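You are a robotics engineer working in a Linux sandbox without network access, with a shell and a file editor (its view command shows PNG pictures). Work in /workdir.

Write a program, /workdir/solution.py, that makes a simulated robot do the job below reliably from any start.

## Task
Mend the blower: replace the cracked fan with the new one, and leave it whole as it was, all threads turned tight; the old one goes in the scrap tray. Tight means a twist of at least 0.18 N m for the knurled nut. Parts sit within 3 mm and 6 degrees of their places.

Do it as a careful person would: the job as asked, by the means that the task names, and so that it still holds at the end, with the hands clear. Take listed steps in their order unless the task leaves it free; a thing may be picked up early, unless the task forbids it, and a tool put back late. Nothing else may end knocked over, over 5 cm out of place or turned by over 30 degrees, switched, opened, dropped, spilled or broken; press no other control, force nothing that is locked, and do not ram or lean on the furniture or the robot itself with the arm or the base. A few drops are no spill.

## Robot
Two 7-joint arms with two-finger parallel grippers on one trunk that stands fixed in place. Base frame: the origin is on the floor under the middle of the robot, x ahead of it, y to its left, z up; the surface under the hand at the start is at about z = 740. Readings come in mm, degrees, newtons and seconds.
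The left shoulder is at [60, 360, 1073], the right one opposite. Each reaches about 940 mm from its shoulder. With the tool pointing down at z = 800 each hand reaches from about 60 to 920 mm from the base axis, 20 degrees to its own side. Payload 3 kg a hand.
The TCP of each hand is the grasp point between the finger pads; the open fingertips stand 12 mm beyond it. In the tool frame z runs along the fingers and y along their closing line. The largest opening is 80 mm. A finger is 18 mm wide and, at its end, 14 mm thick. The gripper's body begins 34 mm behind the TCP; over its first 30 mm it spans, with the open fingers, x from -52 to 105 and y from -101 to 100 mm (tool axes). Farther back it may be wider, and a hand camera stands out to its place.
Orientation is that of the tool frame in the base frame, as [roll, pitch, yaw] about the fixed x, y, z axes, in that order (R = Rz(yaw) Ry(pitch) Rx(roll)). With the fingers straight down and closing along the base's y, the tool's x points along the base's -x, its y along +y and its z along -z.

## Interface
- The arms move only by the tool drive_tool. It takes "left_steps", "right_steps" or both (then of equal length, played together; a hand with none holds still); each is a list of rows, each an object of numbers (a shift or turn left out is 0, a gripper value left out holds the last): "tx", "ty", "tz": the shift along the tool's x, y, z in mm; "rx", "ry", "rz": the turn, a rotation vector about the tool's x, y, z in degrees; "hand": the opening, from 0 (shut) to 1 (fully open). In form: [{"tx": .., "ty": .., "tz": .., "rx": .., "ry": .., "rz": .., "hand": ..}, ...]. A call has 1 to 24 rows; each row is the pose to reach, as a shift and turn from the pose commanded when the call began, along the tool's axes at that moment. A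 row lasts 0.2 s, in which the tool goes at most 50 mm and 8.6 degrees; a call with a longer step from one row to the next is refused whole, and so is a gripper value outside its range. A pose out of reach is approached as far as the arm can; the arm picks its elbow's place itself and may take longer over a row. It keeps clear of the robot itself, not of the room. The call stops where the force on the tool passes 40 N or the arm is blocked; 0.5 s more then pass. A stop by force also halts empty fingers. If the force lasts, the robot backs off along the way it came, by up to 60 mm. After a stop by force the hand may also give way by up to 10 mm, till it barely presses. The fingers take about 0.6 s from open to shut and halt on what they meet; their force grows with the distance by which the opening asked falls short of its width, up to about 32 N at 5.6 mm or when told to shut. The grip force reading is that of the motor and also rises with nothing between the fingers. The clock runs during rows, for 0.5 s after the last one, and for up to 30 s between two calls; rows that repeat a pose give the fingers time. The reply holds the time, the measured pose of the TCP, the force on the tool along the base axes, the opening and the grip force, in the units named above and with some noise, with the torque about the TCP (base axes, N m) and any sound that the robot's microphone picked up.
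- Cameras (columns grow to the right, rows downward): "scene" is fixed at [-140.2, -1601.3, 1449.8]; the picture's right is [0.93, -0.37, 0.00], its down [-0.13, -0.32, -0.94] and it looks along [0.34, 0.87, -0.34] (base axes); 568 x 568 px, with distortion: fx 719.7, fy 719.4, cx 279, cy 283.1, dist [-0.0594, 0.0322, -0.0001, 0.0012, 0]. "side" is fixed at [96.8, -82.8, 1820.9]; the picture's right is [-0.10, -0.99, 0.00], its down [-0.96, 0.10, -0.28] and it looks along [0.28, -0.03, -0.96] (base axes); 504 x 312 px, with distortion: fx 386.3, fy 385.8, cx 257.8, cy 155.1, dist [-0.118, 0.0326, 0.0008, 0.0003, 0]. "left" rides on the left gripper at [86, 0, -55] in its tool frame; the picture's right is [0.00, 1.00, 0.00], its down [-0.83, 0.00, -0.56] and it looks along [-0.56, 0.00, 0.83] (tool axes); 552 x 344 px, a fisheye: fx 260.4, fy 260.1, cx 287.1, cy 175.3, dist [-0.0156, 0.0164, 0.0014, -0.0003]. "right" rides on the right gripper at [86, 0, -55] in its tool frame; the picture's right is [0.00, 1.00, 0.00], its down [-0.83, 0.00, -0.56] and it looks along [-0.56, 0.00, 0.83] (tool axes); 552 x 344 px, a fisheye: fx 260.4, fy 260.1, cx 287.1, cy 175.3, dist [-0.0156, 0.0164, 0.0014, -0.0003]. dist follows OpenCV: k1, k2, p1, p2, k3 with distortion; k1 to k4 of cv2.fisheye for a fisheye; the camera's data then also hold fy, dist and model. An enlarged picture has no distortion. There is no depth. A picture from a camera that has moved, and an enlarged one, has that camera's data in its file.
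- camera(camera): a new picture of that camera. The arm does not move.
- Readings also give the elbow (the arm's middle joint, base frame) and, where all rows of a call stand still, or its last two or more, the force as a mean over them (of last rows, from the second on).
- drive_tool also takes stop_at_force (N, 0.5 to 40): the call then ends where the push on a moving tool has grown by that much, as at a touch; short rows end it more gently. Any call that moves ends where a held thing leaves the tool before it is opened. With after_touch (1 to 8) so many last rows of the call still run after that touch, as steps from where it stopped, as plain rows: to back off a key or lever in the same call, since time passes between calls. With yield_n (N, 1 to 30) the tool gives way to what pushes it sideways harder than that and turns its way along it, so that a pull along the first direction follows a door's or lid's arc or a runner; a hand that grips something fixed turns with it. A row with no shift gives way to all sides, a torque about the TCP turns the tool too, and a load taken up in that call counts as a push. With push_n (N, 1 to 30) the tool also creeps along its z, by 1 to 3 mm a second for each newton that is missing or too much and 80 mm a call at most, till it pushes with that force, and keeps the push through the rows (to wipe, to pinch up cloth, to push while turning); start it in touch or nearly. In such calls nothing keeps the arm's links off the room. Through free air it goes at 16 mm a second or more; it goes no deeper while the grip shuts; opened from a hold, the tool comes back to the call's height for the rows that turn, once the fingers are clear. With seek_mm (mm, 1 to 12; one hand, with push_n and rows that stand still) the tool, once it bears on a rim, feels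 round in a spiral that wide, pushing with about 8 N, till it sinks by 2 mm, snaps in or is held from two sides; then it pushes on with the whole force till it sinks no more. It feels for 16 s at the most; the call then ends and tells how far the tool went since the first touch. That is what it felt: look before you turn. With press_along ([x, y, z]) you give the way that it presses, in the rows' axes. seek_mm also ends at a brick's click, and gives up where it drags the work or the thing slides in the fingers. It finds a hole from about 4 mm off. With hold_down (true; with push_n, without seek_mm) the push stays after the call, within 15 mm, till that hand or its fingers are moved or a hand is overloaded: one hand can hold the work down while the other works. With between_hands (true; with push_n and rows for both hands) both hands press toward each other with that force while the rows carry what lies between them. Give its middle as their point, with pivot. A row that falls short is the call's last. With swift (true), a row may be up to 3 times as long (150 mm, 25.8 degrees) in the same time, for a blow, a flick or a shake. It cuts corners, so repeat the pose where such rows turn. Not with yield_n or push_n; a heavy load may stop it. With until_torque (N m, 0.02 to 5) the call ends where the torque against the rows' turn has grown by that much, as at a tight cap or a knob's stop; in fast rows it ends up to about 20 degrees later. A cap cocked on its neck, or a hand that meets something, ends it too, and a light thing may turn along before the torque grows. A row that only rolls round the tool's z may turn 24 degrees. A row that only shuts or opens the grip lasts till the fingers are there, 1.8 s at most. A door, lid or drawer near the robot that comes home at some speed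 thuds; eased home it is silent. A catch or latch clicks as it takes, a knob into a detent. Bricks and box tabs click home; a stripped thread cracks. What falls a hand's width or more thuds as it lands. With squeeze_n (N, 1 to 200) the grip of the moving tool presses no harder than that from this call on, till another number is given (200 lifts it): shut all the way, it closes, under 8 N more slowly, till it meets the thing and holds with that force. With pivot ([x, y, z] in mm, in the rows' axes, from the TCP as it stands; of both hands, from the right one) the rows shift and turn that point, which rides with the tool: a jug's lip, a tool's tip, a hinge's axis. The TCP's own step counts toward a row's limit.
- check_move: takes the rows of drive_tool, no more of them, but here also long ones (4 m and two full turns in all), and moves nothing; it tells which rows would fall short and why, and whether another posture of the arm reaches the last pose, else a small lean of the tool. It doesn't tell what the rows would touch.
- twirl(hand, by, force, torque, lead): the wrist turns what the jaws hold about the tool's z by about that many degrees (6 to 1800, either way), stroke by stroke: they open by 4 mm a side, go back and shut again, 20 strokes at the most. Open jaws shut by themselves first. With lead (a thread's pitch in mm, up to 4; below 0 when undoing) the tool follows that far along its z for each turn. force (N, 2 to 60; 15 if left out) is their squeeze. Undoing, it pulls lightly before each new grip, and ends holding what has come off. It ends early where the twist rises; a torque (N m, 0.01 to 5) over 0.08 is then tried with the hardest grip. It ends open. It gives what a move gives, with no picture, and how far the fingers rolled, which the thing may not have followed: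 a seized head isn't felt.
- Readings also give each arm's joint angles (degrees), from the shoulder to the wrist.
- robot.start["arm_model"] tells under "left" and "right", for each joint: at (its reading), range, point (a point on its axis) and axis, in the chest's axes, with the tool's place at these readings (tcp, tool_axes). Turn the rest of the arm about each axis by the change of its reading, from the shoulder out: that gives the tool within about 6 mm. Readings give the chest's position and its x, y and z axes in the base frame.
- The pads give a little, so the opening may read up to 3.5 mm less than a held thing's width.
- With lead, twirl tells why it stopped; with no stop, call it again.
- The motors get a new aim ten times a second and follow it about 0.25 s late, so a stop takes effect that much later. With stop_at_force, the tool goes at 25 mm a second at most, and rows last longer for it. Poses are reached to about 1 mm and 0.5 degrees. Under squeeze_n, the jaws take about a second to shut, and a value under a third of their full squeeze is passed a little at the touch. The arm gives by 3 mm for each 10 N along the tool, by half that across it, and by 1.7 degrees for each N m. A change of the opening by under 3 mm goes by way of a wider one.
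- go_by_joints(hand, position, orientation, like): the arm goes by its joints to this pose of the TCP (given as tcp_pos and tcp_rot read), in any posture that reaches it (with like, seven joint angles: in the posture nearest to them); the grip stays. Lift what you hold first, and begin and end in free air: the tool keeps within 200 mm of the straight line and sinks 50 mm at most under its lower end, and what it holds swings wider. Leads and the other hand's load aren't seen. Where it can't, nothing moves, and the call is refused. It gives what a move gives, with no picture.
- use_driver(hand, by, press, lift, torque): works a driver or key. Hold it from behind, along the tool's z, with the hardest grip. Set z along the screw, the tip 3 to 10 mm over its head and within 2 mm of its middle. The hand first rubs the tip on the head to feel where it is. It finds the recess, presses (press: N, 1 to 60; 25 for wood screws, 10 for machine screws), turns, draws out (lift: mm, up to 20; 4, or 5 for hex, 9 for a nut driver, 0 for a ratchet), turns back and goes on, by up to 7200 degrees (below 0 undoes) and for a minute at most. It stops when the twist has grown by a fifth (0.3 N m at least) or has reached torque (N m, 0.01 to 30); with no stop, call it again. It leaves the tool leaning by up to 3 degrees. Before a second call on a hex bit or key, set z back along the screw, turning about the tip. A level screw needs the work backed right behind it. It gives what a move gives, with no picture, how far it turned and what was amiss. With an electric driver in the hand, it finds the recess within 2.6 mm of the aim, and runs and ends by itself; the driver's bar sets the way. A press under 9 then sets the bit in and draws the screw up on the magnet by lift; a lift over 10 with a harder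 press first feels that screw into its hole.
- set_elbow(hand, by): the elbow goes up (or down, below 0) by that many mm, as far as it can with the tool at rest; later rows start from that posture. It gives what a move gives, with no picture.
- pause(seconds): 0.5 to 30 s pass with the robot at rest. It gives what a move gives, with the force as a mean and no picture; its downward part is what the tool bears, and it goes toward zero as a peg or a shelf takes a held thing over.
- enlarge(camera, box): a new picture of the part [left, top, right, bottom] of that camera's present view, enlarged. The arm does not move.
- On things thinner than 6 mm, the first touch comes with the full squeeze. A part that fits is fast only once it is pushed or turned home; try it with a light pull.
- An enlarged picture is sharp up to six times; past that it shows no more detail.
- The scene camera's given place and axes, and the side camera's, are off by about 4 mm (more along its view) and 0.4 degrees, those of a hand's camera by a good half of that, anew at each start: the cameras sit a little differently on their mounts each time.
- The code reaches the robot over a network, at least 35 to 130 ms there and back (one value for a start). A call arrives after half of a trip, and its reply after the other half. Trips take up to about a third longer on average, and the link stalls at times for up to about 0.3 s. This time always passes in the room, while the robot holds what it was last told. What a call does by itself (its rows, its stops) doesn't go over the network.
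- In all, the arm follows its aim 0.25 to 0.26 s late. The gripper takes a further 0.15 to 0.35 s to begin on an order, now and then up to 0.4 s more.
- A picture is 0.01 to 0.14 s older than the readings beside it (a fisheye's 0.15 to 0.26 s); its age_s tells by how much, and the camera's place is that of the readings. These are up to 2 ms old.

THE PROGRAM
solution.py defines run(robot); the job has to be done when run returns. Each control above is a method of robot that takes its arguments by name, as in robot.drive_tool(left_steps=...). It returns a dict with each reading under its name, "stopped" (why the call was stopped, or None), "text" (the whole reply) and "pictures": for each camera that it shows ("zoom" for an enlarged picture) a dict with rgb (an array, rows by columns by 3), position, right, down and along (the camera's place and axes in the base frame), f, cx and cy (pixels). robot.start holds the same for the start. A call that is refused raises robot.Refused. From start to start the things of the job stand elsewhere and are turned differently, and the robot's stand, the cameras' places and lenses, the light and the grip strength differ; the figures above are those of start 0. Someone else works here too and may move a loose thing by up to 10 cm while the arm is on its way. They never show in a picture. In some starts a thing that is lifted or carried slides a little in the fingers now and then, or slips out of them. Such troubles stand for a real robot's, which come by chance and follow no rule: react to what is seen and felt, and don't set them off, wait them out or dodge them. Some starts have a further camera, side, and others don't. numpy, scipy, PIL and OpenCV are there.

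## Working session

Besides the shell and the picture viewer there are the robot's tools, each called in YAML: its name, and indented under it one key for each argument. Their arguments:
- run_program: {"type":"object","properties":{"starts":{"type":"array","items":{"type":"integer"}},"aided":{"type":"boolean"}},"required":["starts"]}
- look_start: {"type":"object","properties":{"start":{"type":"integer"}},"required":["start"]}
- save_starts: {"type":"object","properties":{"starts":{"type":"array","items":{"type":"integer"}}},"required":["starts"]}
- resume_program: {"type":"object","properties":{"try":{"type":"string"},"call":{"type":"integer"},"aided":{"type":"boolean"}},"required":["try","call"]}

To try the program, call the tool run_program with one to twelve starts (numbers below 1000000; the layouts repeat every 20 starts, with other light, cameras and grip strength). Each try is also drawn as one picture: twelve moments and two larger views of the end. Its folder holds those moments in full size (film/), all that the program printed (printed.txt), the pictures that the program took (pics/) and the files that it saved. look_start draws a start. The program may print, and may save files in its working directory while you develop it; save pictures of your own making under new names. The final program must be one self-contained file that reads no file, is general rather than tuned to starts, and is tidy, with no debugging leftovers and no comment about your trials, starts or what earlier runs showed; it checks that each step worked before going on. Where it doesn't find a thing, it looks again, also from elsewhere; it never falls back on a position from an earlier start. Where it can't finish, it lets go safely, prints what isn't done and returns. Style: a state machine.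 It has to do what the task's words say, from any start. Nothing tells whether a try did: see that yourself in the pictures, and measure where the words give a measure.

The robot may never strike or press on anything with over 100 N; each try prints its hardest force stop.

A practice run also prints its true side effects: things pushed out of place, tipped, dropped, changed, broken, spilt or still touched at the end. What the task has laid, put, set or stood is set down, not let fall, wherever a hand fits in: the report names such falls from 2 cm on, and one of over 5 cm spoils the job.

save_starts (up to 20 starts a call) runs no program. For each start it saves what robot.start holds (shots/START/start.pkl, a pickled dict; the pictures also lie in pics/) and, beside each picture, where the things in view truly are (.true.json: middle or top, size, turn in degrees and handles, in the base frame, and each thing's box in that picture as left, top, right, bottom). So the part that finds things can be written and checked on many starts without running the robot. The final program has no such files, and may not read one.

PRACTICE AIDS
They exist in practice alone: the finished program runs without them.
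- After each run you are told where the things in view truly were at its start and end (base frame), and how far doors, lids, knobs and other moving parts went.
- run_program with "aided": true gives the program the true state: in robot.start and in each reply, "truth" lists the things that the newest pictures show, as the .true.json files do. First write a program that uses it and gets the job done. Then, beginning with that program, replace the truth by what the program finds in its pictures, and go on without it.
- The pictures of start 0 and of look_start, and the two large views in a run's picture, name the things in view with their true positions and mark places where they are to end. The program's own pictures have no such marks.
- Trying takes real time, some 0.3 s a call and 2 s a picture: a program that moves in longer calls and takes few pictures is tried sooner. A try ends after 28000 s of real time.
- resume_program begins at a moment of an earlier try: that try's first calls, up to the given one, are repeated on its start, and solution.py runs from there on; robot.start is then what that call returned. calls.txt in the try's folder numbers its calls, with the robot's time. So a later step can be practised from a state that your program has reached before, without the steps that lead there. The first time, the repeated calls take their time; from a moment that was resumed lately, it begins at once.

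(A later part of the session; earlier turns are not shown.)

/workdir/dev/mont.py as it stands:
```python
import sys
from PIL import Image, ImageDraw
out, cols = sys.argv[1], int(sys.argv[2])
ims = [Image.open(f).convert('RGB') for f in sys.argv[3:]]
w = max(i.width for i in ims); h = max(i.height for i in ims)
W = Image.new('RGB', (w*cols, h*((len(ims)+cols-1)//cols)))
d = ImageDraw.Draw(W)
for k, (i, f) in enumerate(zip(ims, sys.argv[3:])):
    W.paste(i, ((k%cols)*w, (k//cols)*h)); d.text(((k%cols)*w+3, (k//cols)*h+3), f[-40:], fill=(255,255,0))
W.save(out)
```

View /workdir/pics/m.png

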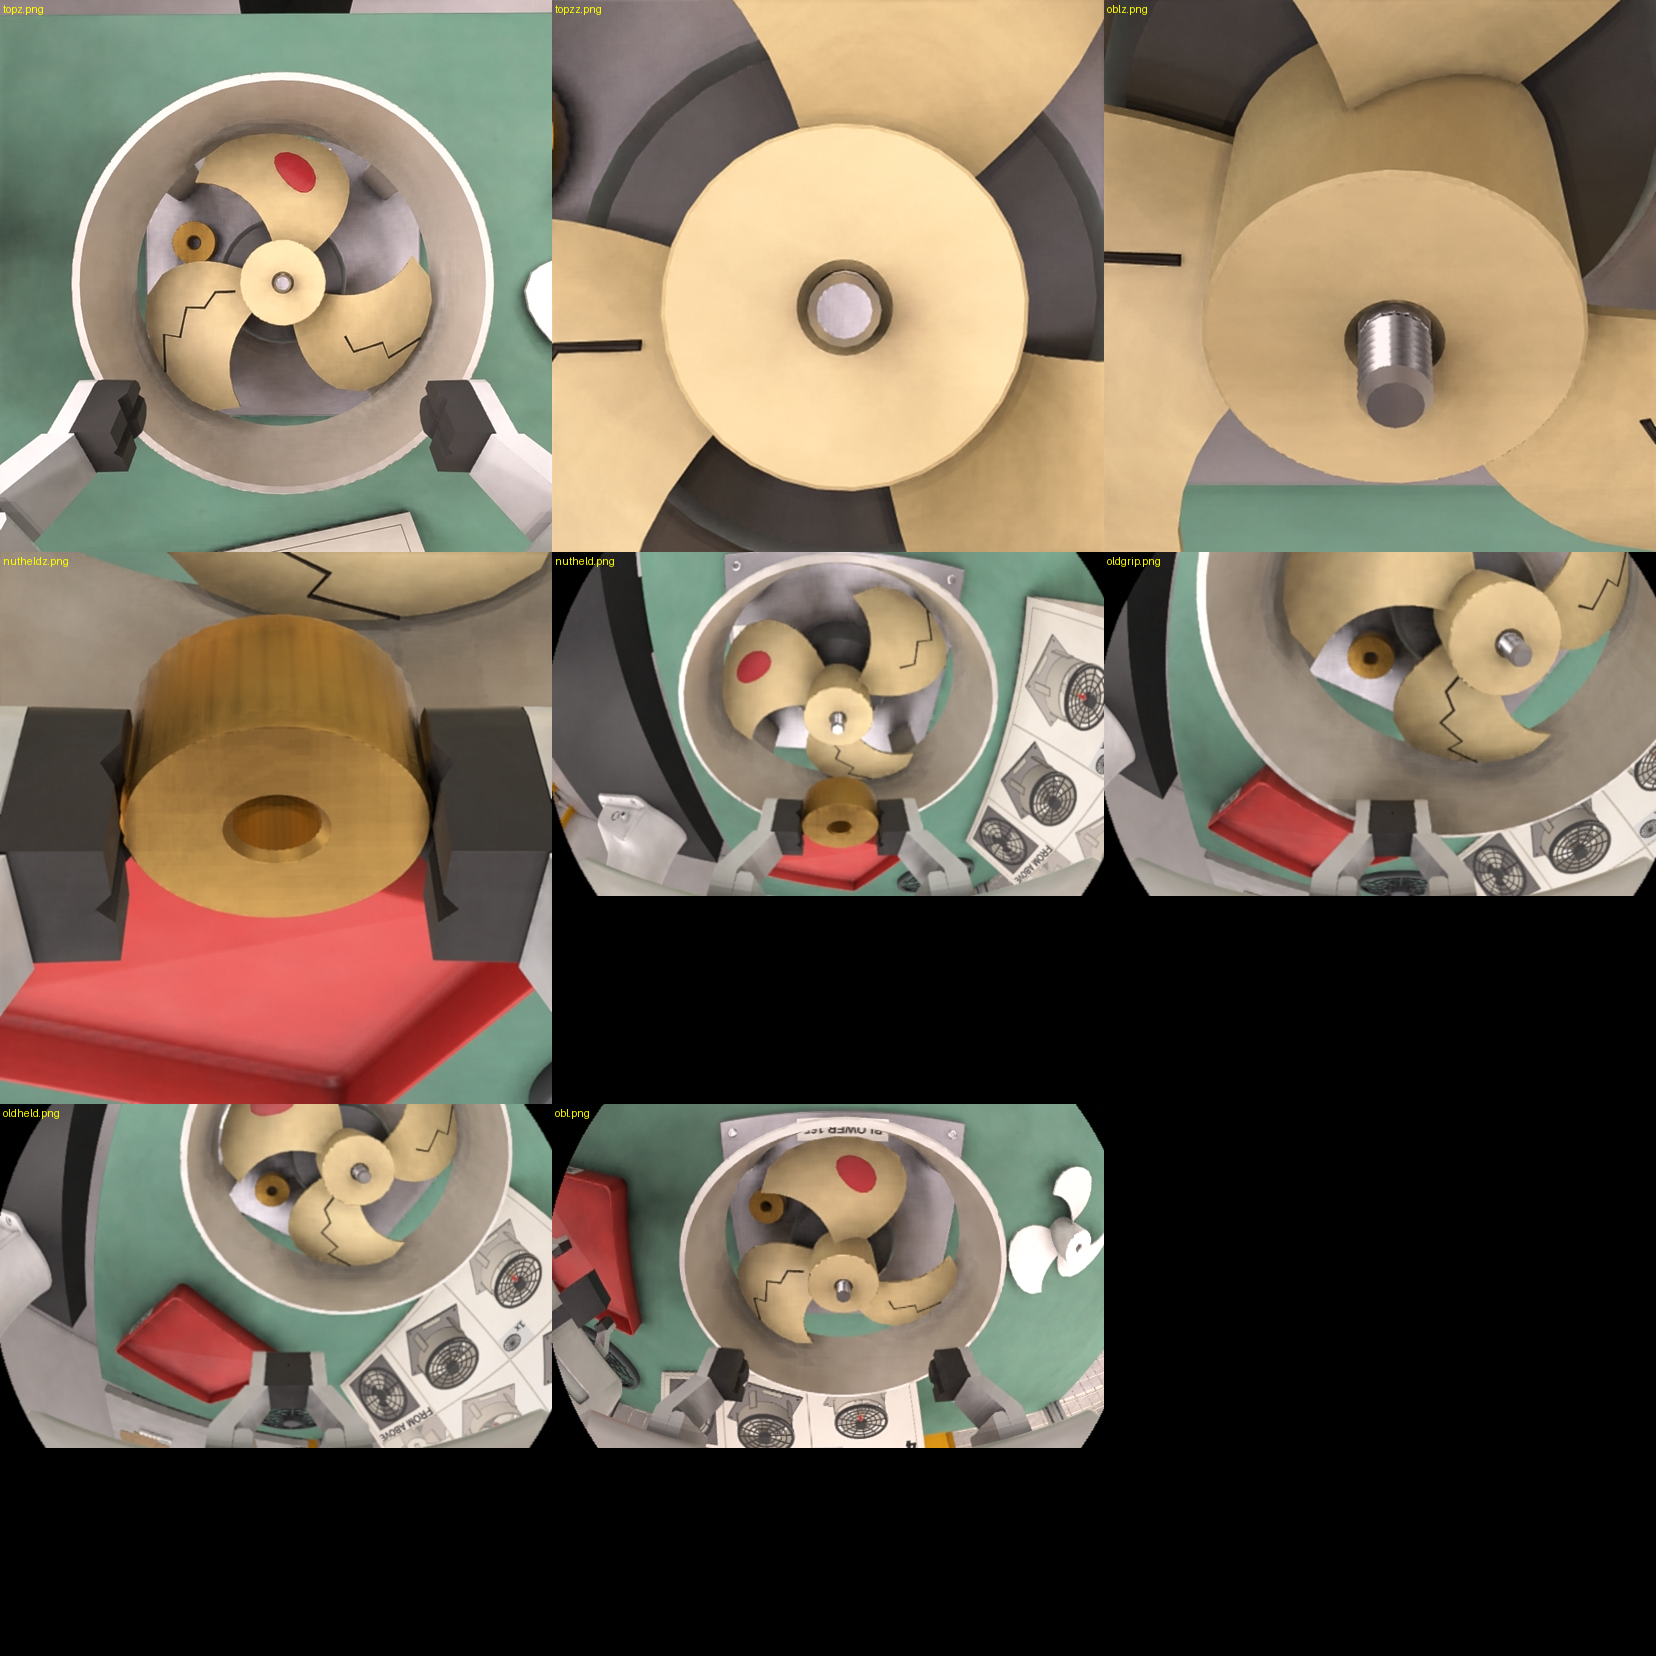

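```bash
cd /workdir; sed -n 28,62p runs/005_start0/calls.txt | tr '\n' ';'; cat > dev/lib2.py <<'EOF'
import math, pickle
import numpy as np, cv2
from PIL import Image
from scipy.spatial.transform import Rotation as Rot

Z = np.array([0, 0, 1.])
DOWN = np.diag([-1.0, 1.0, -1.0])
CAM = np.array([86.0, 0, -55.0])
def rot(axis, a): return Rot.from_euler(axis, a, degrees=True).as_matrix()
def axes(yaw, pitch=0.0): return rot('z', yaw) @ DOWN @ rot('y', pitch)
def wrap(a, period=360.0): return (a + period/2) % period - period/2
KEYS = ('tx', 'ty', 'tz', 'rx', 'ry', 'rz')

class Link:
    def __init__(s, robot): s.robot = robot; s.last = robot.start
    def call(s, name, **kw):
        s.last = getattr(s.robot, name)(**kw); return s.last

def tail(o):
    ls = o['text'].split('\n')
    k = [i for i, l in enumerate(ls) if l.startswith('chest axes')]
    return (' | '.join(ls[k[0]+1:]) if k else o['text'])[:260]

class Hand:
    def __init__(s, link, side):
        s.l = link; s.side = side; s.sign = 1 if side == 'left' else -1
    def read(s, k): return s.l.last[s.side+'_'+k]
    @property
    def pos(s): return np.array(s.read('tcp_pos'), float)
    @property
    def R(s): return rot('xyz', s.read('tcp_rot'))
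    @property
    def yaw(s):
        y = s.R[:, 1]; a = math.degrees(math.atan2(-y[0], y[1])); p = s.pos
        guess = math.degrees(math.atan2(p[1]-360*s.sign, p[0]-60)) + s.sign*s.read('joint angles')[6]
        return guess + wrap(a - guess)
    @property
    def pitch(s):
        R = s.R; return math.degrees(math.atan2(R[2, 0], -R[2, 2]))
    def rows(s, rows, **kw): return s.l.call('drive_tool', **{s.side+'_steps': rows}, **kw)
    def go(s, p=None, yaw=None, pitch=0.0, step=40.0, hand=None, **kw):
        p0, y0, t0 = s.pos, s.yaw, s.pitch
        p = p0 if p is None else np.array(p, float); yaw = y0 if yaw is None else yaw
        n = max(1, math.ceil(np.linalg.norm(p-p0)/step), math.ceil(math.hypot(yaw-y0, pitch-t0)/7.5))
        way = [(p0+(p-p0)*i/n, axes(y0+(yaw-y0)*i/n, t0+(pitch-t0)*i/n)) for i in range(1, n+1)]
        ps, Rs = p0, s.R
        for k in range(0, n, 24):
            rows = [dict(zip(KEYS, map(float, np.r_[Rs.T@(q-ps), Rot.from_matrix(Rs.T@R).as_rotvec(degrees=True)]))) for q, R in way[k:k+24]]
            if hand is not None: rows[0]['hand'] = hand
            o = s.rows(rows, **kw)
            if o['stopped']: return o
            ps, Rs = way[k:k+24][-1]
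        if np.linalg.norm(s.pos-p) > 12: s.show('SHORT %s' % p); raise RuntimeError('short')
        return o
    def fine(s, p, yaw=None, tol=0.5, **kw):
        yaw = s.yaw if yaw is None else yaw
        s.go(p, yaw, **kw)
        for i in range(6):
            if np.linalg.norm((s.pos-p)*[1, 1, 0.6]) < tol: break
            s.go(p, yaw)
    def roll(s, by, tz=0.0, per=23.0, **kw):
        n = math.ceil(abs(by)/per)
        return s.rows([{'rz': -by*i/n, 'tz': tz*i/n} for i in range(1, n+1)], **kw)
    def dz(s, d, step=3.0, **kw):
        n = math.ceil(abs(d)/step)
        return s.rows([{'tz': -d*i/n} for i in range(1, n+1)], **kw)
    def grip(s, mm, **kw): return s.rows([{'hand': mm/80.0}], **kw)
    def show(s, tag=''):
        o = s.l.last; h = s.side
        print(tag, 't', o['clock'], o[h+'_tcp_pos'], o[h+'_tcp_rot'][:2], 'yaw %.1f' % s.yaw, 'F', o.get(h+'_mean force', o[h+'_contact_force']), 'T', o[h+'_ft_torque'], 'w', o[h+'_gripper_width'], o[h+'_gripper_force'], o.get(h+" joints allow a turn about the tool's z of", ''), '||', tail(o), flush=True)
    def pic(s, name, P=None, half=None):
        r = s.l.robot
        p = r.camera(camera=s.side)['pictures'][s.side]
        pickle.dump(p, open(name+'.pkl', 'wb')); Image.fromarray(p['rgb']).save(name+'.png')
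        if P is not None:
            for k, hf in enumerate(np.atleast_1d(half)):
                u, v = project(p, P)[0]; h, w = p['rgb'].shape[:2]
                z = r.enlarge(camera=s.side, box=[int(x) for x in (max(0, u-hf), max(0, v-hf), min(w, u+hf), min(h, v+hf))])['pictures']['zoom']
                pickle.dump(z, open(name+'z'*(k+1)+'.pkl', 'wb')); Image.fromarray(z['rgb']).save(name+'z'*(k+1)+'.png')
        return p

def project(pic, P):
    P = np.atleast_2d(P) - pic['position']
    x, y, z = P @ pic['right'], P @ pic['down'], P @ pic['along']
    d = pic.get('dist'); m = pic.get('model')
    if m == 'fisheye':
        r = np.hypot(x, y) + 1e-9; t = np.arctan2(r, z); t2 = t*t
        k = t*(1 + t2*(d[0] + t2*(d[1] + t2*(d[2] + t2*d[3]))))/r
        u, v = x*k, y*k
    else:
        u, v = x/z, y/z
        if d is not None:
            r2 = u*u+v*v; k = 1 + r2*(d[0] + r2*(d[1] + r2*d[4]))
            u, v = u*k + 2*d[2]*u*v + d[3]*(r2+2*u*u), v*k + d[2]*(r2+2*v*v) + 2*d[3]*u*v
    return np.stack([u*pic['f'] + pic['cx'], v*pic.get('fy', pic['f']) + pic['cy']], -1)

def tr(link, cam='side', names=('fan', 'cracked fan', 'knurled nut', 'fan guard', 'fan housing')):
    o = link.robot.camera(camera=cam); T = {t['name']: t for t in o['truth']}
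    print('    ', '; '.join('%s %s %s %s' % (n, T[n].get('handles', [T[n]['centre']])[0], T[n]['yaw'], T[n]['tilt']) for n in names if n in T), flush=True)
    return T
EOF
cat > dev/e5.py <<'EOF'
def run(robot):
    l = Link(robot); h = Hand(l, 'right')
    H = np.array([418., -18, 0])
    h.show('start'); h.grip(42)
    z = 846.5
    for i in range(12):
        h.roll(-55 - h.yaw); h.show('back')
        h.fine(H+Z*z, -55); h.grip(0); h.show('grip')
        try: h.roll(290, -1.0)
        except robot.Refused as e:
            print('refused', e); h.roll(290)
        h.show('turn'); z += 1.0
        z0 = h.pos[2]
        if i >= 5:
            o = h.dz(5, 1.25, stop_at_force=4); h.show('pull')
            if not o['stopped']: break
            h.dz(z0-h.pos[2]-0.5)
        h.grip(40)
        if i % 2: tr(l, 'right')
    tr(l, 'right')
    h.dz(45, 15); h.show('up')
    h.pic('nutheld', h.pos-Z*5, 60)
EOF
cat dev/lib2.py dev/e5.py > solution.py
```

```text
28 39.6 s drive_tool;29 40.6 s drive_tool;30 43.7 s drive_tool;31 45.7 s drive_tool;32 48.0 s drive_tool;33 48.9 s drive_tool;34 50.2 s drive_tool;35 50.3 s camera;36 50.4 s camera;37 53.2 s drive_tool;38 56.5 s drive_tool;39 56.5 s camera;40 56.8 s enlarge;41 57.0 s enlarge;42 58.8 s drive_tool;43 60.3 s drive_tool;44 61.1 s drive_tool;45 61.1 s camera;46 61.3 s enlarge;47 62.9 s drive_tool;48 63.8 s drive_tool;49 64.6 s drive_tool;50 65.3 s drive_tool;51 66.1 s drive_tool;52 66.8 s drive_tool;53 67.5 s drive_tool;54 69.6 s drive_tool;55 70.4 s drive_tool;56 71.1 s drive_tool;57 72.2 s drive_tool;58 72.3 s camera;59 96.9 s twirl;60 96.9 s camera;61 130.9 s twirl;62 130.9 s camera;
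```

resume_program:
  try: "005_start0"
  call: 56
  aided: true

```text
start 0: the program ran to its end; ended at 165 s after 71 calls; force stops 0; side effects: fu nut is still touched; picture: runs/007_start0/film.png
truly, at the start (base frame, mm): fan housing middle [418.0, -18.0, 796.0], turned -91.0 degrees; fan middle [405.0, 229.0, 758.0], turned -69.0 degrees; knurled nut middle [418.0, -18.0, 839.0], turned -91.0 degrees; fan guard middle [418.0, -18.0, 858.0], turned -91.0 degrees; cracked fan middle [413.0, -20.0, 814.0], turned -91.0 degrees; scrap top [415.0, -377.0, 744.0], turned -110.0 degrees; leaflet middle [725.0, -114.0, 873.0], turned -78.0 degrees; scrap tray middle [415.0, -377.0, 755.0], turned -110.0 degrees
truly, at the end (base frame, mm): fan housing middle [417.0, -18.0, 796.0], turned -90.0 degrees; fan middle [405.0, 229.0, 758.0], turned -69.0 degrees; knurled nut middle [418.0, -16.0, 897.0], turned 57.0 degrees; fan guard middle [679.0, -520.0, 754.0], turned -90.0 degrees; cracked fan middle [412.0, -20.0, 814.0], turned -90.0 degrees; scrap top [415.0, -377.0, 744.0], turned -110.0 degrees; leaflet middle [725.0, -114.0, 873.0], turned -78.0 degrees; scrap tray middle [415.0, -377.0, 755.0], turned -110.0 degrees
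-0.1] T [0.03, -0.01, 0.04] w 28.3 31.8 [310.0, -60.0] || 
back t 124.8 [417.9, -17.5, 851.8] [179.9, 0.1] yaw -55.6 F [-0.3, 0.1, 0.6] T [0.03, -0.01, 0.02] w 40.2 0.2 [20.0, -350.0] || 
grip t 131.2 [417.1, -18.4, 852.8] [-179.9, -0.2] yaw -54.8 F [0.16, -0.11, -0.17] T [0.0, 0.04, 0.06] w 28.3 32.2 [20.0, -350.0] || 
turn t 134.3 [416.8, -18.5, 853.6] [-180.0, 0.1] yaw 235.3 F [-2.9, 2.0, 0.2] T [-0.01, 0.0, -0.04] w 28.0 31.9 [310.0, -60.0] || 
pull t 135.5 [416.8, -18.5, 853.6] [-180.0, 0.1] yaw 235.1 F [0.1, -2.2, -0.4] T [0.03, 0.01, 0.05] w 28.0 32.1 [310.0, -60.0] || stopped in row 3 (right hand): the force on the tool changed by as much as was asked; the commanded pose now lies on the row's line, as far along as the tool got
     fan [408.0, 233.0, 769.0] -69.0 0; cracked fan [417.0, -18.0, 825.0] -90.0 0; knurled nut [417.0, -19.0, 845.0] -160.0 0; fan guard [679.0, -520.0, 754.0] -90.0 0; fan housing [417.0, -19.0, 796.0] -90.0 0
back t 140.6 [417.4, -18.6, 854.3] [179.9, -0.1] yaw -55.5 F [0.2, 0.5, -0.8] T [0.02, 0.0, 0.01] w 40.1 0.0 [20.0, -350.0] || 
grip t 147.0 [418.0, -16.8, 852.1] [-179.8, 0.0] yaw -54.8 F [-1.08, 0.15, 0.61] T [0.02, -0.03, 0.04] w 28.0 31.9 [20.0, -350.0] || 
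turn t 150.2 [417.3, -16.5, 853.4] [179.9, 0.0] yaw 235.5 F [-3.0, 1.2, -2.9] T [0.05, -0.04, -0.03] w 28.0 32.1 [310.0, -60.0] || 
pull t 151.3 [417.6, -16.8, 853.4] [179.9, 0.0] yaw 235.7 F [0.2, -1.1, 0.3] T [-0.02, 0.0, -0.02] w 28.0 32.3 [310.0, -60.0] || stopped in row 3 (right hand): the force on the tool changed by as much as was asked; the commanded pose now lies on the row's line, as far along as the tool got
back t 157.2 [418.4, -16.9, 851.8] [-179.8, 0.0] yaw -55.3 F [0.0, 0.0, 0.5] T [-0.02, -0.01, 0.0] w 39.9 0.0 [20.0, -350.0] || 
grip t 159.1 [417.7, -17.9, 853.9] [-179.8, 0.0] yaw -54.9 F [-0.35, -0.07, 0.23] T [0.01, -0.03, 0.02] w 28.3 32.5 [20.0, -350.0] || 
turn t 162.2 [417.0, -18.5, 854.5] [180.0, 0.0] yaw 235.8 F [-4.2, 1.7, 2.0] T [0.04, 0.04, 0.0] w 28.3 31.7 [310.0, -60.0] || 
pull t 163.6 [417.8, -19.1, 859.1] [179.9, 0.0] yaw 235.4 F [-0.2, 0.3, -1.8] T [0.0, -0.05, -0.03] w 28.3 32.1 [310.0, -60.0] || 
     fan [408.0, 233.0, 769.0] -69.0 0; cracked fan [417.0, -18.0, 825.0] -90.0 0; knurled nut [418.0, -19.0, 851.0] 57.0 0; fan guard [679.0, -520.0, 754.0] -90.0 0; fan housing [417.0, -18.0, 796.0] -90.0 0
up t 164.8 [417.5, -17.0, 904.8] [179.9, 0.0] yaw 235.4 F [1.1, 0.1, -1.8] T [0.01, 0.05, 0.03] w 28.3 31.6 [300.0, -60.0] ||
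```

```bash
cd /workdir/runs/007_start0; cut -c1-250 printed.txt; tail -3 calls.txt
```

```text
start t 68.9 [417.9, -18.2, 846.6] [180.0, -0.2] yaw 0.1 F [1.1, -0.3, 0.0] T [-0.01, -0.03, 0.01] w 41.9 0.2 [80.0, -290.0] || 
back t 70.8 [417.8, -17.9, 846.4] [179.9, -0.2] yaw -55.3 F [-0.2, -0.1, -0.3] T [0.04, 0.01, -0.01] w 41.9 0.1 [20.0, -350.0] || 
grip t 74.0 [417.6, -17.8, 846.6] [179.7, 0.2] yaw -55.0 F [-0.14, 0.19, -0.14] T [-0.01, 0.03, -0.03] w 28.3 32.1 [20.0, -350.0] || 
turn t 77.1 [417.4, -18.1, 847.6] [179.9, -0.2] yaw 235.2 F [-3.4, 0.8, 3.6] T [-0.13, -0.07, 0.01] w 28.3 31.8 [310.0, -60.0] || 
back t 81.4 [417.8, -19.2, 846.5] [-180.0, 0.1] yaw -55.5 F [0.7, 0.4, 0.2] T [0.01, 0.0, -0.05] w 40.3 0.0 [20.0, -350.0] || 
grip t 83.1 [418.0, -17.6, 847.4] [180.0, 0.1] yaw -54.5 F [-0.36, 0.35, 0.11] T [-0.04, 0.11, -0.01] w 28.2 31.9 [20.0, -350.0] || 
turn t 86.3 [416.9, -16.8, 848.6] [179.9, -0.2] yaw 235.7 F [-2.3, 1.8, -5.0] T [-0.07, -0.05, 0.02] w 28.2 32.3 [310.0, -60.0] || 
     fan [408.0, 233.0, 769.0] -69.0 0; cracked fan [417.0, -17.0, 825.0] -91.0 0; knurled nut [417.0, -17.0, 841.0] 129.0 0; fan guard [679.0, -520.0, 754.0] -90.0 0; fan housing [417.0, -17.0, 796.0] -90.0 0
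back t 91.0 [418.4, -17.0, 848.4] [179.8, 0.0] yaw -55.8 F [0.3, -0.1, 0.2] T [0.0, 0.02, 0.03] w 40.2 0.0 [20.0, -350.0] || 
grip t 97.4 [418.4, -18.5, 848.7] [179.9, 0.0] yaw -54.7 F [-0.77, -0.21, 0.03] T [0.0, -0.02, 0.01] w 28.0 32.1 [20.0, -350.0] || 
turn t 100.6 [419.0, -16.8, 849.7] [-180.0, 0.0] yaw 235.2 F [-2.1, -1.9, 3.4] T [-0.08, 0.05, 0.0] w 28.0 32.2 [310.0, -60.0] || 
back t 105.3 [418.3, -15.8, 849.7] [179.8, -0.1] yaw -55.6 F [-0.7, -0.1, 0.4] T [-0.03, 0.0, 0.0] w 40.2 0.0 [20.0, -350.0] || 
grip t 107.2 [418.0, -17.6, 848.4] [-179.8, 0.1] yaw -54.6 F [0.95, 0.81, -0.15] T [-0.03, 0.0, 0.02] w 28.1 32.3 [20.0, -350.0] || 
turn t 110.3 [416.8, -19.8, 849.6] [-180.0, 0.1] yaw 235.7 F [-4.7, -2.1, 1.3] T [0.05, 0.0, 0.05] w 28.1 31.5 [310.0, -60.0] || 
     fan [408.0, 233.0, 769.0] -69.0 0; cracked fan [417.0, -19.0, 825.0] -90.0 0; knurled nut [417.0, -19.0, 843.0] -15.0 0; fan guard [679.0, -520.0, 754.0] -90.0 0; fan housing [417.0, -19.0, 796.0] -90.0 0
back t 115.4 [418.0, -19.3, 850.3] [-179.9, -0.2] yaw -55.9 F [-1.2, -1.1, 0.6] T [0.0, -0.01, 0.0] w 40.3 0.0 [20.0, -350.0] || 
grip t 117.3 [417.7, -18.5, 850.2] [179.8, 0.1] yaw -54.4 F [-0.66, -0.39, 0.32] T [-0.02, 0.04, 0.05] w 28.5 33.0 [20.0, -350.0] || 
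turn t 120.5 [417.5, -18.1, 851.4] [179.9, -0.3] yaw 235.6 F [0.9, 2.6, -0.1] T [0.03, -0.01, 0.04] w 28.3 31.8 [310.0, -60.0] || 
back t 124.8 [417.9, -17.5, 851.8] [179.9, 0.1] yaw -55.6 F [-0.3, 0.1, 0.6] T [0.03, -0.01, 0.02] w 40.2 0.2 [20.0, -350.0] || 
grip t 131.2 [417.1, -18.4, 852.8] [-179.9, -0.2] yaw -54.8 F [0.16, -0.11, -0.17] T [0.0, 0.04, 0.06] w 28.3 32.2 [20.0, -350.0] || 
turn t 134.3 [416.8, -18.5, 853.6] [-180.0, 0.1] yaw 235.3 F [-2.9, 2.0, 0.2] T [-0.01, 0.0, -0.04] w 28.0 31.9 [310.0, -60.0] || 
pull t 135.5 [416.8, -18.5, 853.6] [-180.0, 0.1] yaw 235.1 F [0.1, -2.2, -0.4] T [0.03, 0.01, 0.05] w 28.0 32.1 [310.0, -60.0] || stopped in row 3 (right hand): the force on the tool changed by as much as was asked; the commanded pose now lies on the
     fan [408.0, 233.0, 769.0] -69.0 0; cracked fan [417.0, -18.0, 825.0] -90.0 0; knurled nut [417.0, -19.0, 845.0] -160.0 0; fan guard [679.0, -520.0, 754.0] -90.0 0; fan housing [417.0, -19.0, 796.0] -90.0 0
back t 140.6 [417.4, -18.6, 854.3] [179.9, -0.1] yaw -55.5 F [0.2, 0.5, -0.8] T [0.02, 0.0, 0.01] w 40.1 0.0 [20.0, -350.0] || 
grip t 147.0 [418.0, -16.8, 852.1] [-179.8, 0.0] yaw -54.8 F [-1.08, 0.15, 0.61] T [0.02, -0.03, 0.04] w 28.0 31.9 [20.0, -350.0] || 
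turn t 150.2 [417.3, -16.5, 853.4] [179.9, 0.0] yaw 235.5 F [-3.0, 1.2, -2.9] T [0.05, -0.04, -0.03] w 28.0 32.1 [310.0, -60.0] || 
pull t 151.3 [417.6, -16.8, 853.4] [179.9, 0.0] yaw 235.7 F [0.2, -1.1, 0.3] T [-0.02, 0.0, -0.02] w 28.0 32.3 [310.0, -60.0] || stopped in row 3 (right hand): the force on the tool changed by as much as was asked; the commanded pose now lies on the 
back t 157.2 [418.4, -16.9, 851.8] [-179.8, 0.0] yaw -55.3 F [0.0, 0.0, 0.5] T [-0.02, -0.01, 0.0] w 39.9 0.0 [20.0, -350.0] || 
grip t 159.1 [417.7, -17.9, 853.9] [-179.8, 0.0] yaw -54.9 F [-0.35, -0.07, 0.23] T [0.01, -0.03, 0.02] w 28.3 32.5 [20.0, -350.0] || 
turn t 162.2 [417.0, -18.5, 854.5] [180.0, 0.0] yaw 235.8 F [-4.2, 1.7, 2.0] T [0.04, 0.04, 0.0] w 28.3 31.7 [310.0, -60.0] || 
pull t 163.6 [417.8, -19.1, 859.1] [179.9, 0.0] yaw 235.4 F [-0.2, 0.3, -1.8] T [0.0, -0.05, -0.03] w 28.3 32.1 [310.0, -60.0] || 
     fan [408.0, 233.0, 769.0] -69.0 0; cracked fan [417.0, -18.0, 825.0] -90.0 0; knurled nut [418.0, -19.0, 851.0] 57.0 0; fan guard [679.0, -520.0, 754.0] -90.0 0; fan housing [417.0, -18.0, 796.0] -90.0 0
up t 164.8 [417.5, -17.0, 904.8] [179.9, 0.0] yaw 235.4 F [1.1, 0.1, -1.8] T [0.01, 0.05, 0.03] w 28.3 31.6 [300.0, -60.0] || 
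125 164.8 s drive_tool
126 164.8 s camera
127 165.0 s enlarge
```

```bash
cd /workdir; cat > dev/e6.py <<'EOF'
def run(robot):
    l = Link(robot); h = Hand(l, 'right')
    H = np.array([417.3, -18.3, 0])
    h.roll(-h.yaw)
    h.go([560, -260, 915], 0); h.go([570, -260, 790], 0); h.show('over')
    h.dz(-45, 5, stop_at_force=3); h.show('set')
    h.grip(45); h.dz(60, 20); h.pic('nuttable', [570, -260, 750], 50); h.go([560, -260, 920], 0, hand=0); tr(l, 'right')
    h.go(H+Z*900)
    for d in [0.5]*6 + [-0.5]*12 + [0.0]*2 + [1.0]*4 + [-2.0, 2.0, -2.0, 2.0]:
        h.rows([{'tx': -d}]); print(d, h.pos)
    h.fine(H+Z*865, 0)
    h.dz(-20, 3, stop_at_force=2); h.show('shaft top')
    h.dz(10); h.grip(52)
    for yaw in (0, 15, 30, 45, 60):
        h.go(H+Z*842, yaw)
        h.dz(-24, 3, stop_at_force=2); h.show('blade %d' % yaw)
        h.dz(842-h.pos[2], 10)
    tr(l, 'right')
    h.fine(H+Z*836, 0)
    h.grip(0); h.show('grip')
    h.pic('oldgrip', h.pos, 70)
    h.dz(60, 5, stop_at_force=8); h.show('pull'); tr(l, 'right')
    h.go(H+Z*915); h.pic('oldheld')
    h.go([415, -377, 915]); h.go([415, -377, 805]); h.show()
    h.dz(-40, 5, stop_at_force=3); h.show('set')
    h.grip(56); h.dz(100, 30); tr(l, 'right')
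    h.go([450, -400, 1050], hand=1)
    h = Hand(l, 'left')
    h.go([457, -18, 920], 0, -34); h.pic('top', H+Z*840, [150, 45])
    h.fine(H+Z*900, 0); h.pic('obl', H+Z*825, 50)
EOF
cat dev/lib2.py dev/e6.py > solution.py
```

```text
(no output)
```

resume_program:
  try: "007_start0"
  call: 125
  aided: true

```text
start 0: the program ran to its end; ended at 255 s after 88 calls; force stops 0; side effects: none; picture: runs/008_start0/film.png
truly, at the start (base frame, mm): fan housing middle [418.0, -18.0, 796.0], turned -91.0 degrees; fan middle [405.0, 229.0, 758.0], turned -69.0 degrees; knurled nut middle [418.0, -18.0, 839.0], turned -91.0 degrees; fan guard middle [418.0, -18.0, 858.0], turned -91.0 degrees; cracked fan middle [413.0, -20.0, 814.0], turned -91.0 degrees; scrap top [415.0, -377.0, 744.0], turned -110.0 degrees; leaflet middle [725.0, -114.0, 873.0], turned -78.0 degrees; scrap tray middle [415.0, -377.0, 755.0], turned -110.0 degrees
truly, at the end (base frame, mm): fan housing middle [417.0, -18.0, 796.0], turned -90.0 degrees; fan middle [405.0, 229.0, 758.0], turned -69.0 degrees; knurled nut middle [570.0, -263.0, 747.0], turned -179.0 degrees; fan guard middle [679.0, -520.0, 754.0], turned -90.0 degrees; cracked fan middle [411.0, -380.0, 762.0], turned -84.0 degrees; scrap top [415.0, -377.0, 744.0], turned -110.0 degrees; scrap tray middle [415.0, -377.0, 755.0], turned -110.0 degrees; leaflet middle [725.0, -114.0, 873.0], turned -78.0 degrees
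214.4 [418.1, -18.3, 829.0] [-179.9, 0.3] yaw 15.0 F [0.1, -0.5, 0.5] T [0.0, -0.01, -0.02] w 51.7 0.3 [130.0, -280.0] || stopped in row 6 (right hand): the force on the tool changed by as much as was asked; the commanded pose now lies on the row's line, as far along as the tool got
blade 30 t 218.3 [418.3, -16.5, 829.5] [-179.9, 0.2] yaw 29.8 F [1.4, -0.4, 0.3] T [-0.03, -0.02, -0.01] w 52.4 0.3 [150.0, -270.0] || stopped in row 6 (right hand): the force on the tool changed by as much as was asked; the commanded pose now lies on the row's line, as far along as the tool got
blade 45 t 222.2 [418.0, -19.2, 829.3] [-180.0, -0.5] yaw 45.2 F [1.0, -0.1, 0.3] T [0.0, -0.02, -0.05] w 51.9 0.2 [160.0, -250.0] || stopped in row 6 (right hand): the force on the tool changed by as much as was asked; the commanded pose now lies on the row's line, as far along as the tool got
blade 60 t 226.3 [416.9, -17.0, 823.2] [-179.8, 0.0] yaw 59.8 F [-0.1, 0.2, 0.0] T [-0.02, 0.02, -0.01] w 51.9 0.0 [180.0, -240.0] || stopped in row 8 (right hand): the force on the tool changed by as much as was asked; the commanded pose now lies on the row's line, as far along as the tool got
     fan [408.0, 233.0, 769.0] -69.0 0; cracked fan [417.0, -19.0, 825.0] -83.0 0; knurled nut [570.0, -263.0, 747.0] -179.0 0; fan guard [679.0, -520.0, 754.0] -90.0 0; fan housing [417.0, -18.0, 796.0] -90.0 0
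grip t 233.3 [417.5, -18.4, 835.5] [-179.9, -0.1] yaw 0.2 F [-0.25, -0.21, 0.32] T [0.01, 0.03, -0.02] w 40.9 32.2 [70.0, -300.0] || 
pull t 236.9 [416.6, -19.5, 895.7] [-179.9, -0.1] yaw 0.2 F [-0.8, -0.6, -0.9] T [0.03, -0.01, 0.01] w 40.9 31.8 [70.0, -290.0] || 
     fan [408.0, 233.0, 769.0] -69.0 0; cracked fan [416.0, -19.0, 885.0] -83.0 0; knurled nut [570.0, -263.0, 747.0] -179.0 0; fan guard [679.0, -520.0, 754.0] -90.0 0; fan housing [417.0, -18.0, 796.0] -90.0 0
 t 241.5 [416.3, -376.2, 801.3] [-180.0, 0.2] yaw -0.2 F [-0.9, -0.2, -0.6] T [0.03, -0.04, -0.02] w 40.9 32.2 [170.0, -250.0] || 
set t 243.2 [416.5, -375.6, 783.4] [-180.0, 0.2] yaw -0.2 F [-0.4, -0.9, 0.2] T [0.0, -0.04, -0.04] w 41.1 32.2 [170.0, -260.0] || stopped in row 6 (right hand): the force on the tool changed by as much as was asked; the commanded pose now lies on the row's line, as far along as the tool got
     fan [408.0, 233.0, 769.0] -69.0 0; cracked fan [415.0, -377.0, 773.0] -84.0 0; knurled nut [570.0, -263.0, 747.0] -179.0 0; fan guard [679.0, -520.0, 754.0] -90.0 0; fan housing [417.0, -18.0, 796.0] -90.0 0
```

```bash
cd /workdir/runs/008_start0; cut -c1-230 printed.txt; tail -3 calls.txt; python3 ../../dev/mont.py /workdir/pics/m.png 3 topz.png topzz.png oblz.png oldgripz.png nuttablez.png oldheld.png
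```

```text
over t 171.3 [569.4, -260.0, 792.2] [-179.7, 0.0] yaw -0.2 F [0.4, -0.2, -0.5] T [-0.01, 0.01, 0.03] w 28.2 32.6 [150.0, -260.0] || 
set t 173.7 [572.6, -263.5, 753.7] [-179.7, 0.0] yaw -0.1 F [0.6, 0.5, 0.0] T [0.0, 0.0, 0.02] w 28.2 32.1 [150.0, -260.0] || stopped in row 9 (right hand): the force on the tool changed by as much as was asked; the commanded pose
     fan [408.0, 233.0, 769.0] -69.0 0; cracked fan [417.0, -18.0, 825.0] -90.0 0; knurled nut [570.0, -263.0, 747.0] -179.0 0; fan guard [679.0, -520.0, 754.0] -90.0 0; fan housing [417.0, -18.0, 796.0] -90.0 0
0.5 [420.  -15.8 893. ]
0.5 [420.9 -16.2 892.9]
0.5 [420.9 -16.4 894. ]
0.5 [420.9 -16.4 894. ]
0.5 [422.1 -15.9 894.8]
0.5 [422.  -15.9 894.7]
-0.5 [422.  -15.9 895.9]
-0.5 [422.  -15.9 895.9]
-0.5 [421.  -15.6 895.7]
-0.5 [420.7 -16.3 895.9]
-0.5 [420.9 -16.3 894.8]
-0.5 [420.9 -16.3 894.8]
-0.5 [419.8 -16.1 895.9]
-0.5 [419.4 -16.8 895.8]
-0.5 [418.6 -16.6 894.8]
-0.5 [417.6 -16.2 894.9]
-0.5 [416.6 -15.9 894.7]
-0.5 [415.6 -15.4 894.9]
0.0 [415.7 -15.4 894.9]
0.0 [415.7 -15.4 894.9]
1.0 [416.9 -14.9 894.8]
1.0 [418.4 -14.4 894.7]
1.0 [419.2 -14.9 894.9]
1.0 [420.6 -14.3 895.9]
-2.0 [418.4 -15.2 895.7]
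2.0 [421.3 -15.9 895.5]
-2.0 [419.1 -15.3 895.5]
2.0 [421.6 -15.9 895.6]
shaft top t 205.2 [416.9, -18.9, 855.2] [-179.8, -0.2] yaw -0.2 F [0.1, 0.3, 0.3] T [-0.02, 0.01, 0.0] w 0.0 24.8 [70.0, -290.0] || stopped in row 6 (right hand): the force on the tool changed by as much as was asked; the commande
blade 0 t 210.7 [417.1, -19.3, 824.1] [-179.7, -0.2] yaw 0.3 F [-0.3, 0.5, -0.3] T [-0.03, -0.01, -0.01] w 51.7 0.1 [120.0, -300.0] || stopped in row 8 (right hand): the force on the tool changed by as much as was asked; the comma
blade 15 t 214.4 [418.1, -18.3, 829.0] [-179.9, 0.3] yaw 15.0 F [0.1, -0.5, 0.5] T [0.0, -0.01, -0.02] w 51.7 0.3 [130.0, -280.0] || stopped in row 6 (right hand): the force on the tool changed by as much as was asked; the command
blade 30 t 218.3 [418.3, -16.5, 829.5] [-179.9, 0.2] yaw 29.8 F [1.4, -0.4, 0.3] T [-0.03, -0.02, -0.01] w 52.4 0.3 [150.0, -270.0] || stopped in row 6 (right hand): the force on the tool changed by as much as was asked; the comma
blade 45 t 222.2 [418.0, -19.2, 829.3] [-180.0, -0.5] yaw 45.2 F [1.0, -0.1, 0.3] T [0.0, -0.02, -0.05] w 51.9 0.2 [160.0, -250.0] || stopped in row 6 (right hand): the force on the tool changed by as much as was asked; the comman
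blade 60 t 226.3 [416.9, -17.0, 823.2] [-179.8, 0.0] yaw 59.8 F [-0.1, 0.2, 0.0] T [-0.02, 0.02, -0.01] w 51.9 0.0 [180.0, -240.0] || stopped in row 8 (right hand): the force on the tool changed by as much as was asked; the comman
     fan [408.0, 233.0, 769.0] -69.0 0; cracked fan [417.0, -19.0, 825.0] -83.0 0; knurled nut [570.0, -263.0, 747.0] -179.0 0; fan guard [679.0, -520.0, 754.0] -90.0 0; fan housing [417.0, -18.0, 796.0] -90.0 0
grip t 233.3 [417.5, -18.4, 835.5] [-179.9, -0.1] yaw 0.2 F [-0.25, -0.21, 0.32] T [0.01, 0.03, -0.02] w 40.9 32.2 [70.0, -300.0] || 
pull t 236.9 [416.6, -19.5, 895.7] [-179.9, -0.1] yaw 0.2 F [-0.8, -0.6, -0.9] T [0.03, -0.01, 0.01] w 40.9 31.8 [70.0, -290.0] || 
     fan [408.0, 233.0, 769.0] -69.0 0; cracked fan [416.0, -19.0, 885.0] -83.0 0; knurled nut [570.0, -263.0, 747.0] -179.0 0; fan guard [679.0, -520.0, 754.0] -90.0 0; fan housing [417.0, -18.0, 796.0] -90.0 0
 t 241.5 [416.3, -376.2, 801.3] [-180.0, 0.2] yaw -0.2 F [-0.9, -0.2, -0.6] T [0.03, -0.04, -0.02] w 40.9 32.2 [170.0, -250.0] || 
set t 243.2 [416.5, -375.6, 783.4] [-180.0, 0.2] yaw -0.2 F [-0.4, -0.9, 0.2] T [0.0, -0.04, -0.04] w 41.1 32.2 [170.0, -260.0] || stopped in row 6 (right hand): the force on the tool changed by as much as was asked; the commanded
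     fan [408.0, 233.0, 769.0] -69.0 0; cracked fan [415.0, -377.0, 773.0] -84.0 0; knurled nut [570.0, -263.0, 747.0] -179.0 0; fan guard [679.0, -520.0, 754.0] -90.0 0; fan housing [417.0, -18.0, 796.0] -90.0 0
211 254.2 s drive_tool
212 254.2 s camera
213 254.5 s enlarge
```

View /workdir/pics/m.png

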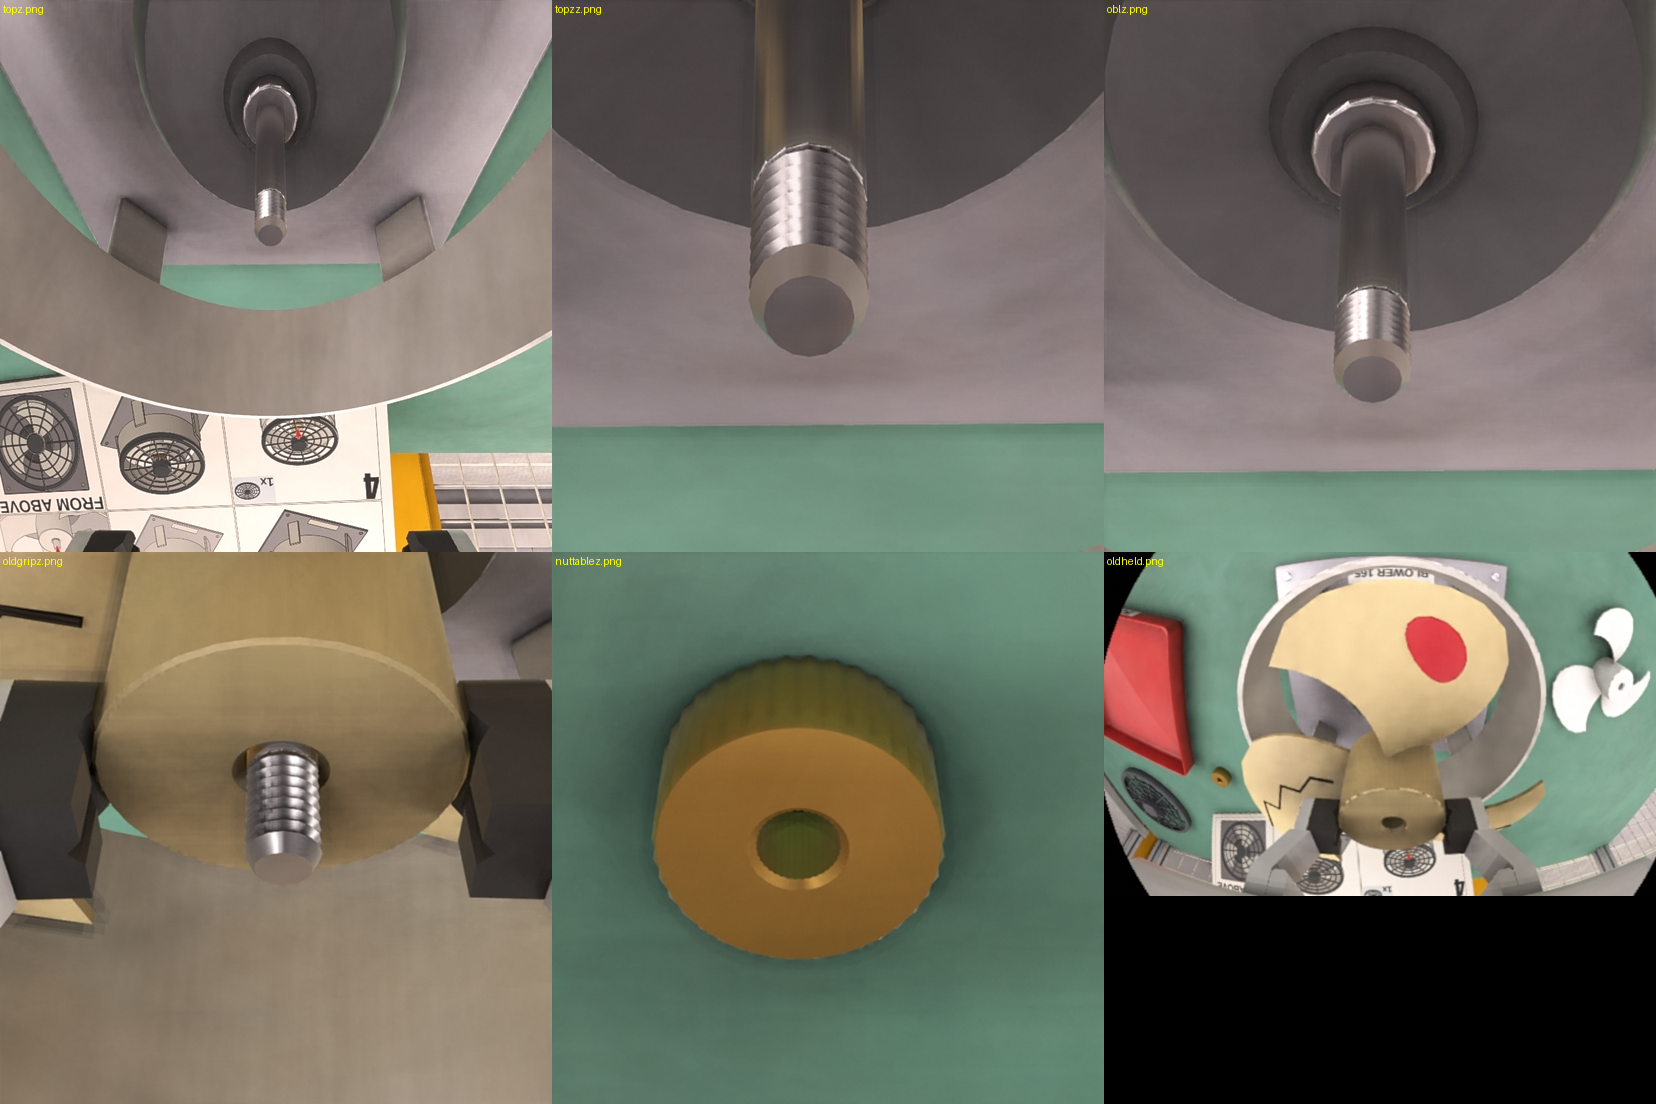

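```bash
cd /workdir; cat > dev/e7.py <<'EOF'
def run(robot):
    l = Link(robot); h = Hand(l, 'left')
    H = np.array([417.3, -18.3, 0]); F = np.array([408., 233, 0])
    h.go([440, -18, 930], 0); h.go([457, -18, 920], 0, 34); h.pic('top', H+Z*840, [150, 45])
    h.go(F+Z*920, 0, hand=0.75); h.fine(F+Z*830, 0); h.pic('fanobl', F+Z*776, [150, 50])
    h.fine(F+Z*776, 0, step=15); h.grip(0); h.show('grip'); h.pic('fangrip', h.pos, 70)
    h.dz(120, 20); h.go(H+Z*900, -21); h.fine(H+Z*884, -21); h.show('over'); tr(l, 'left')
    h.pic('fanheld', h.pos, 70)
    h.dz(-60, 3, stop_at_force=5); h.show('down'); tr(l, 'left')
    if h.pos[2] > 836:
        h.rows([{}, {}], push_n=10, seek_mm=4); h.show('seek'); tr(l, 'left')
        h.dz(-50, 3, stop_at_force=5); h.show('down'); tr(l, 'left')
    h.grip(56); h.dz(70, 20); h.pic('fanon', H+Z*832, 60); tr(l, 'left')
    h.go([450, 350, 1000], 0, hand=1)
    h = Hand(l, 'right'); N = np.array([570., -263, 0])
    h.go(N+Z*900, 0, hand=0.6); h.go(N+Z*790, 0); h.fine(N+Z*754, 0, step=10); h.grip(0); h.show('grip')
    h.dz(140, 25); h.go(H+Z*900, 0); h.roll(235); h.fine(H+Z*862, 235); h.show('over'); h.pic('nutheld', h.pos, 70)
    h.dz(-14, 2, stop_at_force=4); h.show('down'); tr(l, 'right')
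    for i in range(12):
        h.rows([{'rz': 290*k/13} for k in range(1, 14)], push_n=4, until_torque=0.15); h.show('turn'); tr(l, 'right')
        if l.last['stopped']: break
        z = h.pos[2]
        if i < 2:
            h.dz(4, 1, stop_at_force=4); h.show('pull'); h.dz(z-h.pos[2])
        h.grip(40); h.roll(235-h.yaw); h.fine(H+Z*z, 235, tol=0.8); h.grip(0)
    h.pic('nuton')
EOF
cat dev/lib2.py dev/e7.py > solution.py
```

```text
(no output)
```

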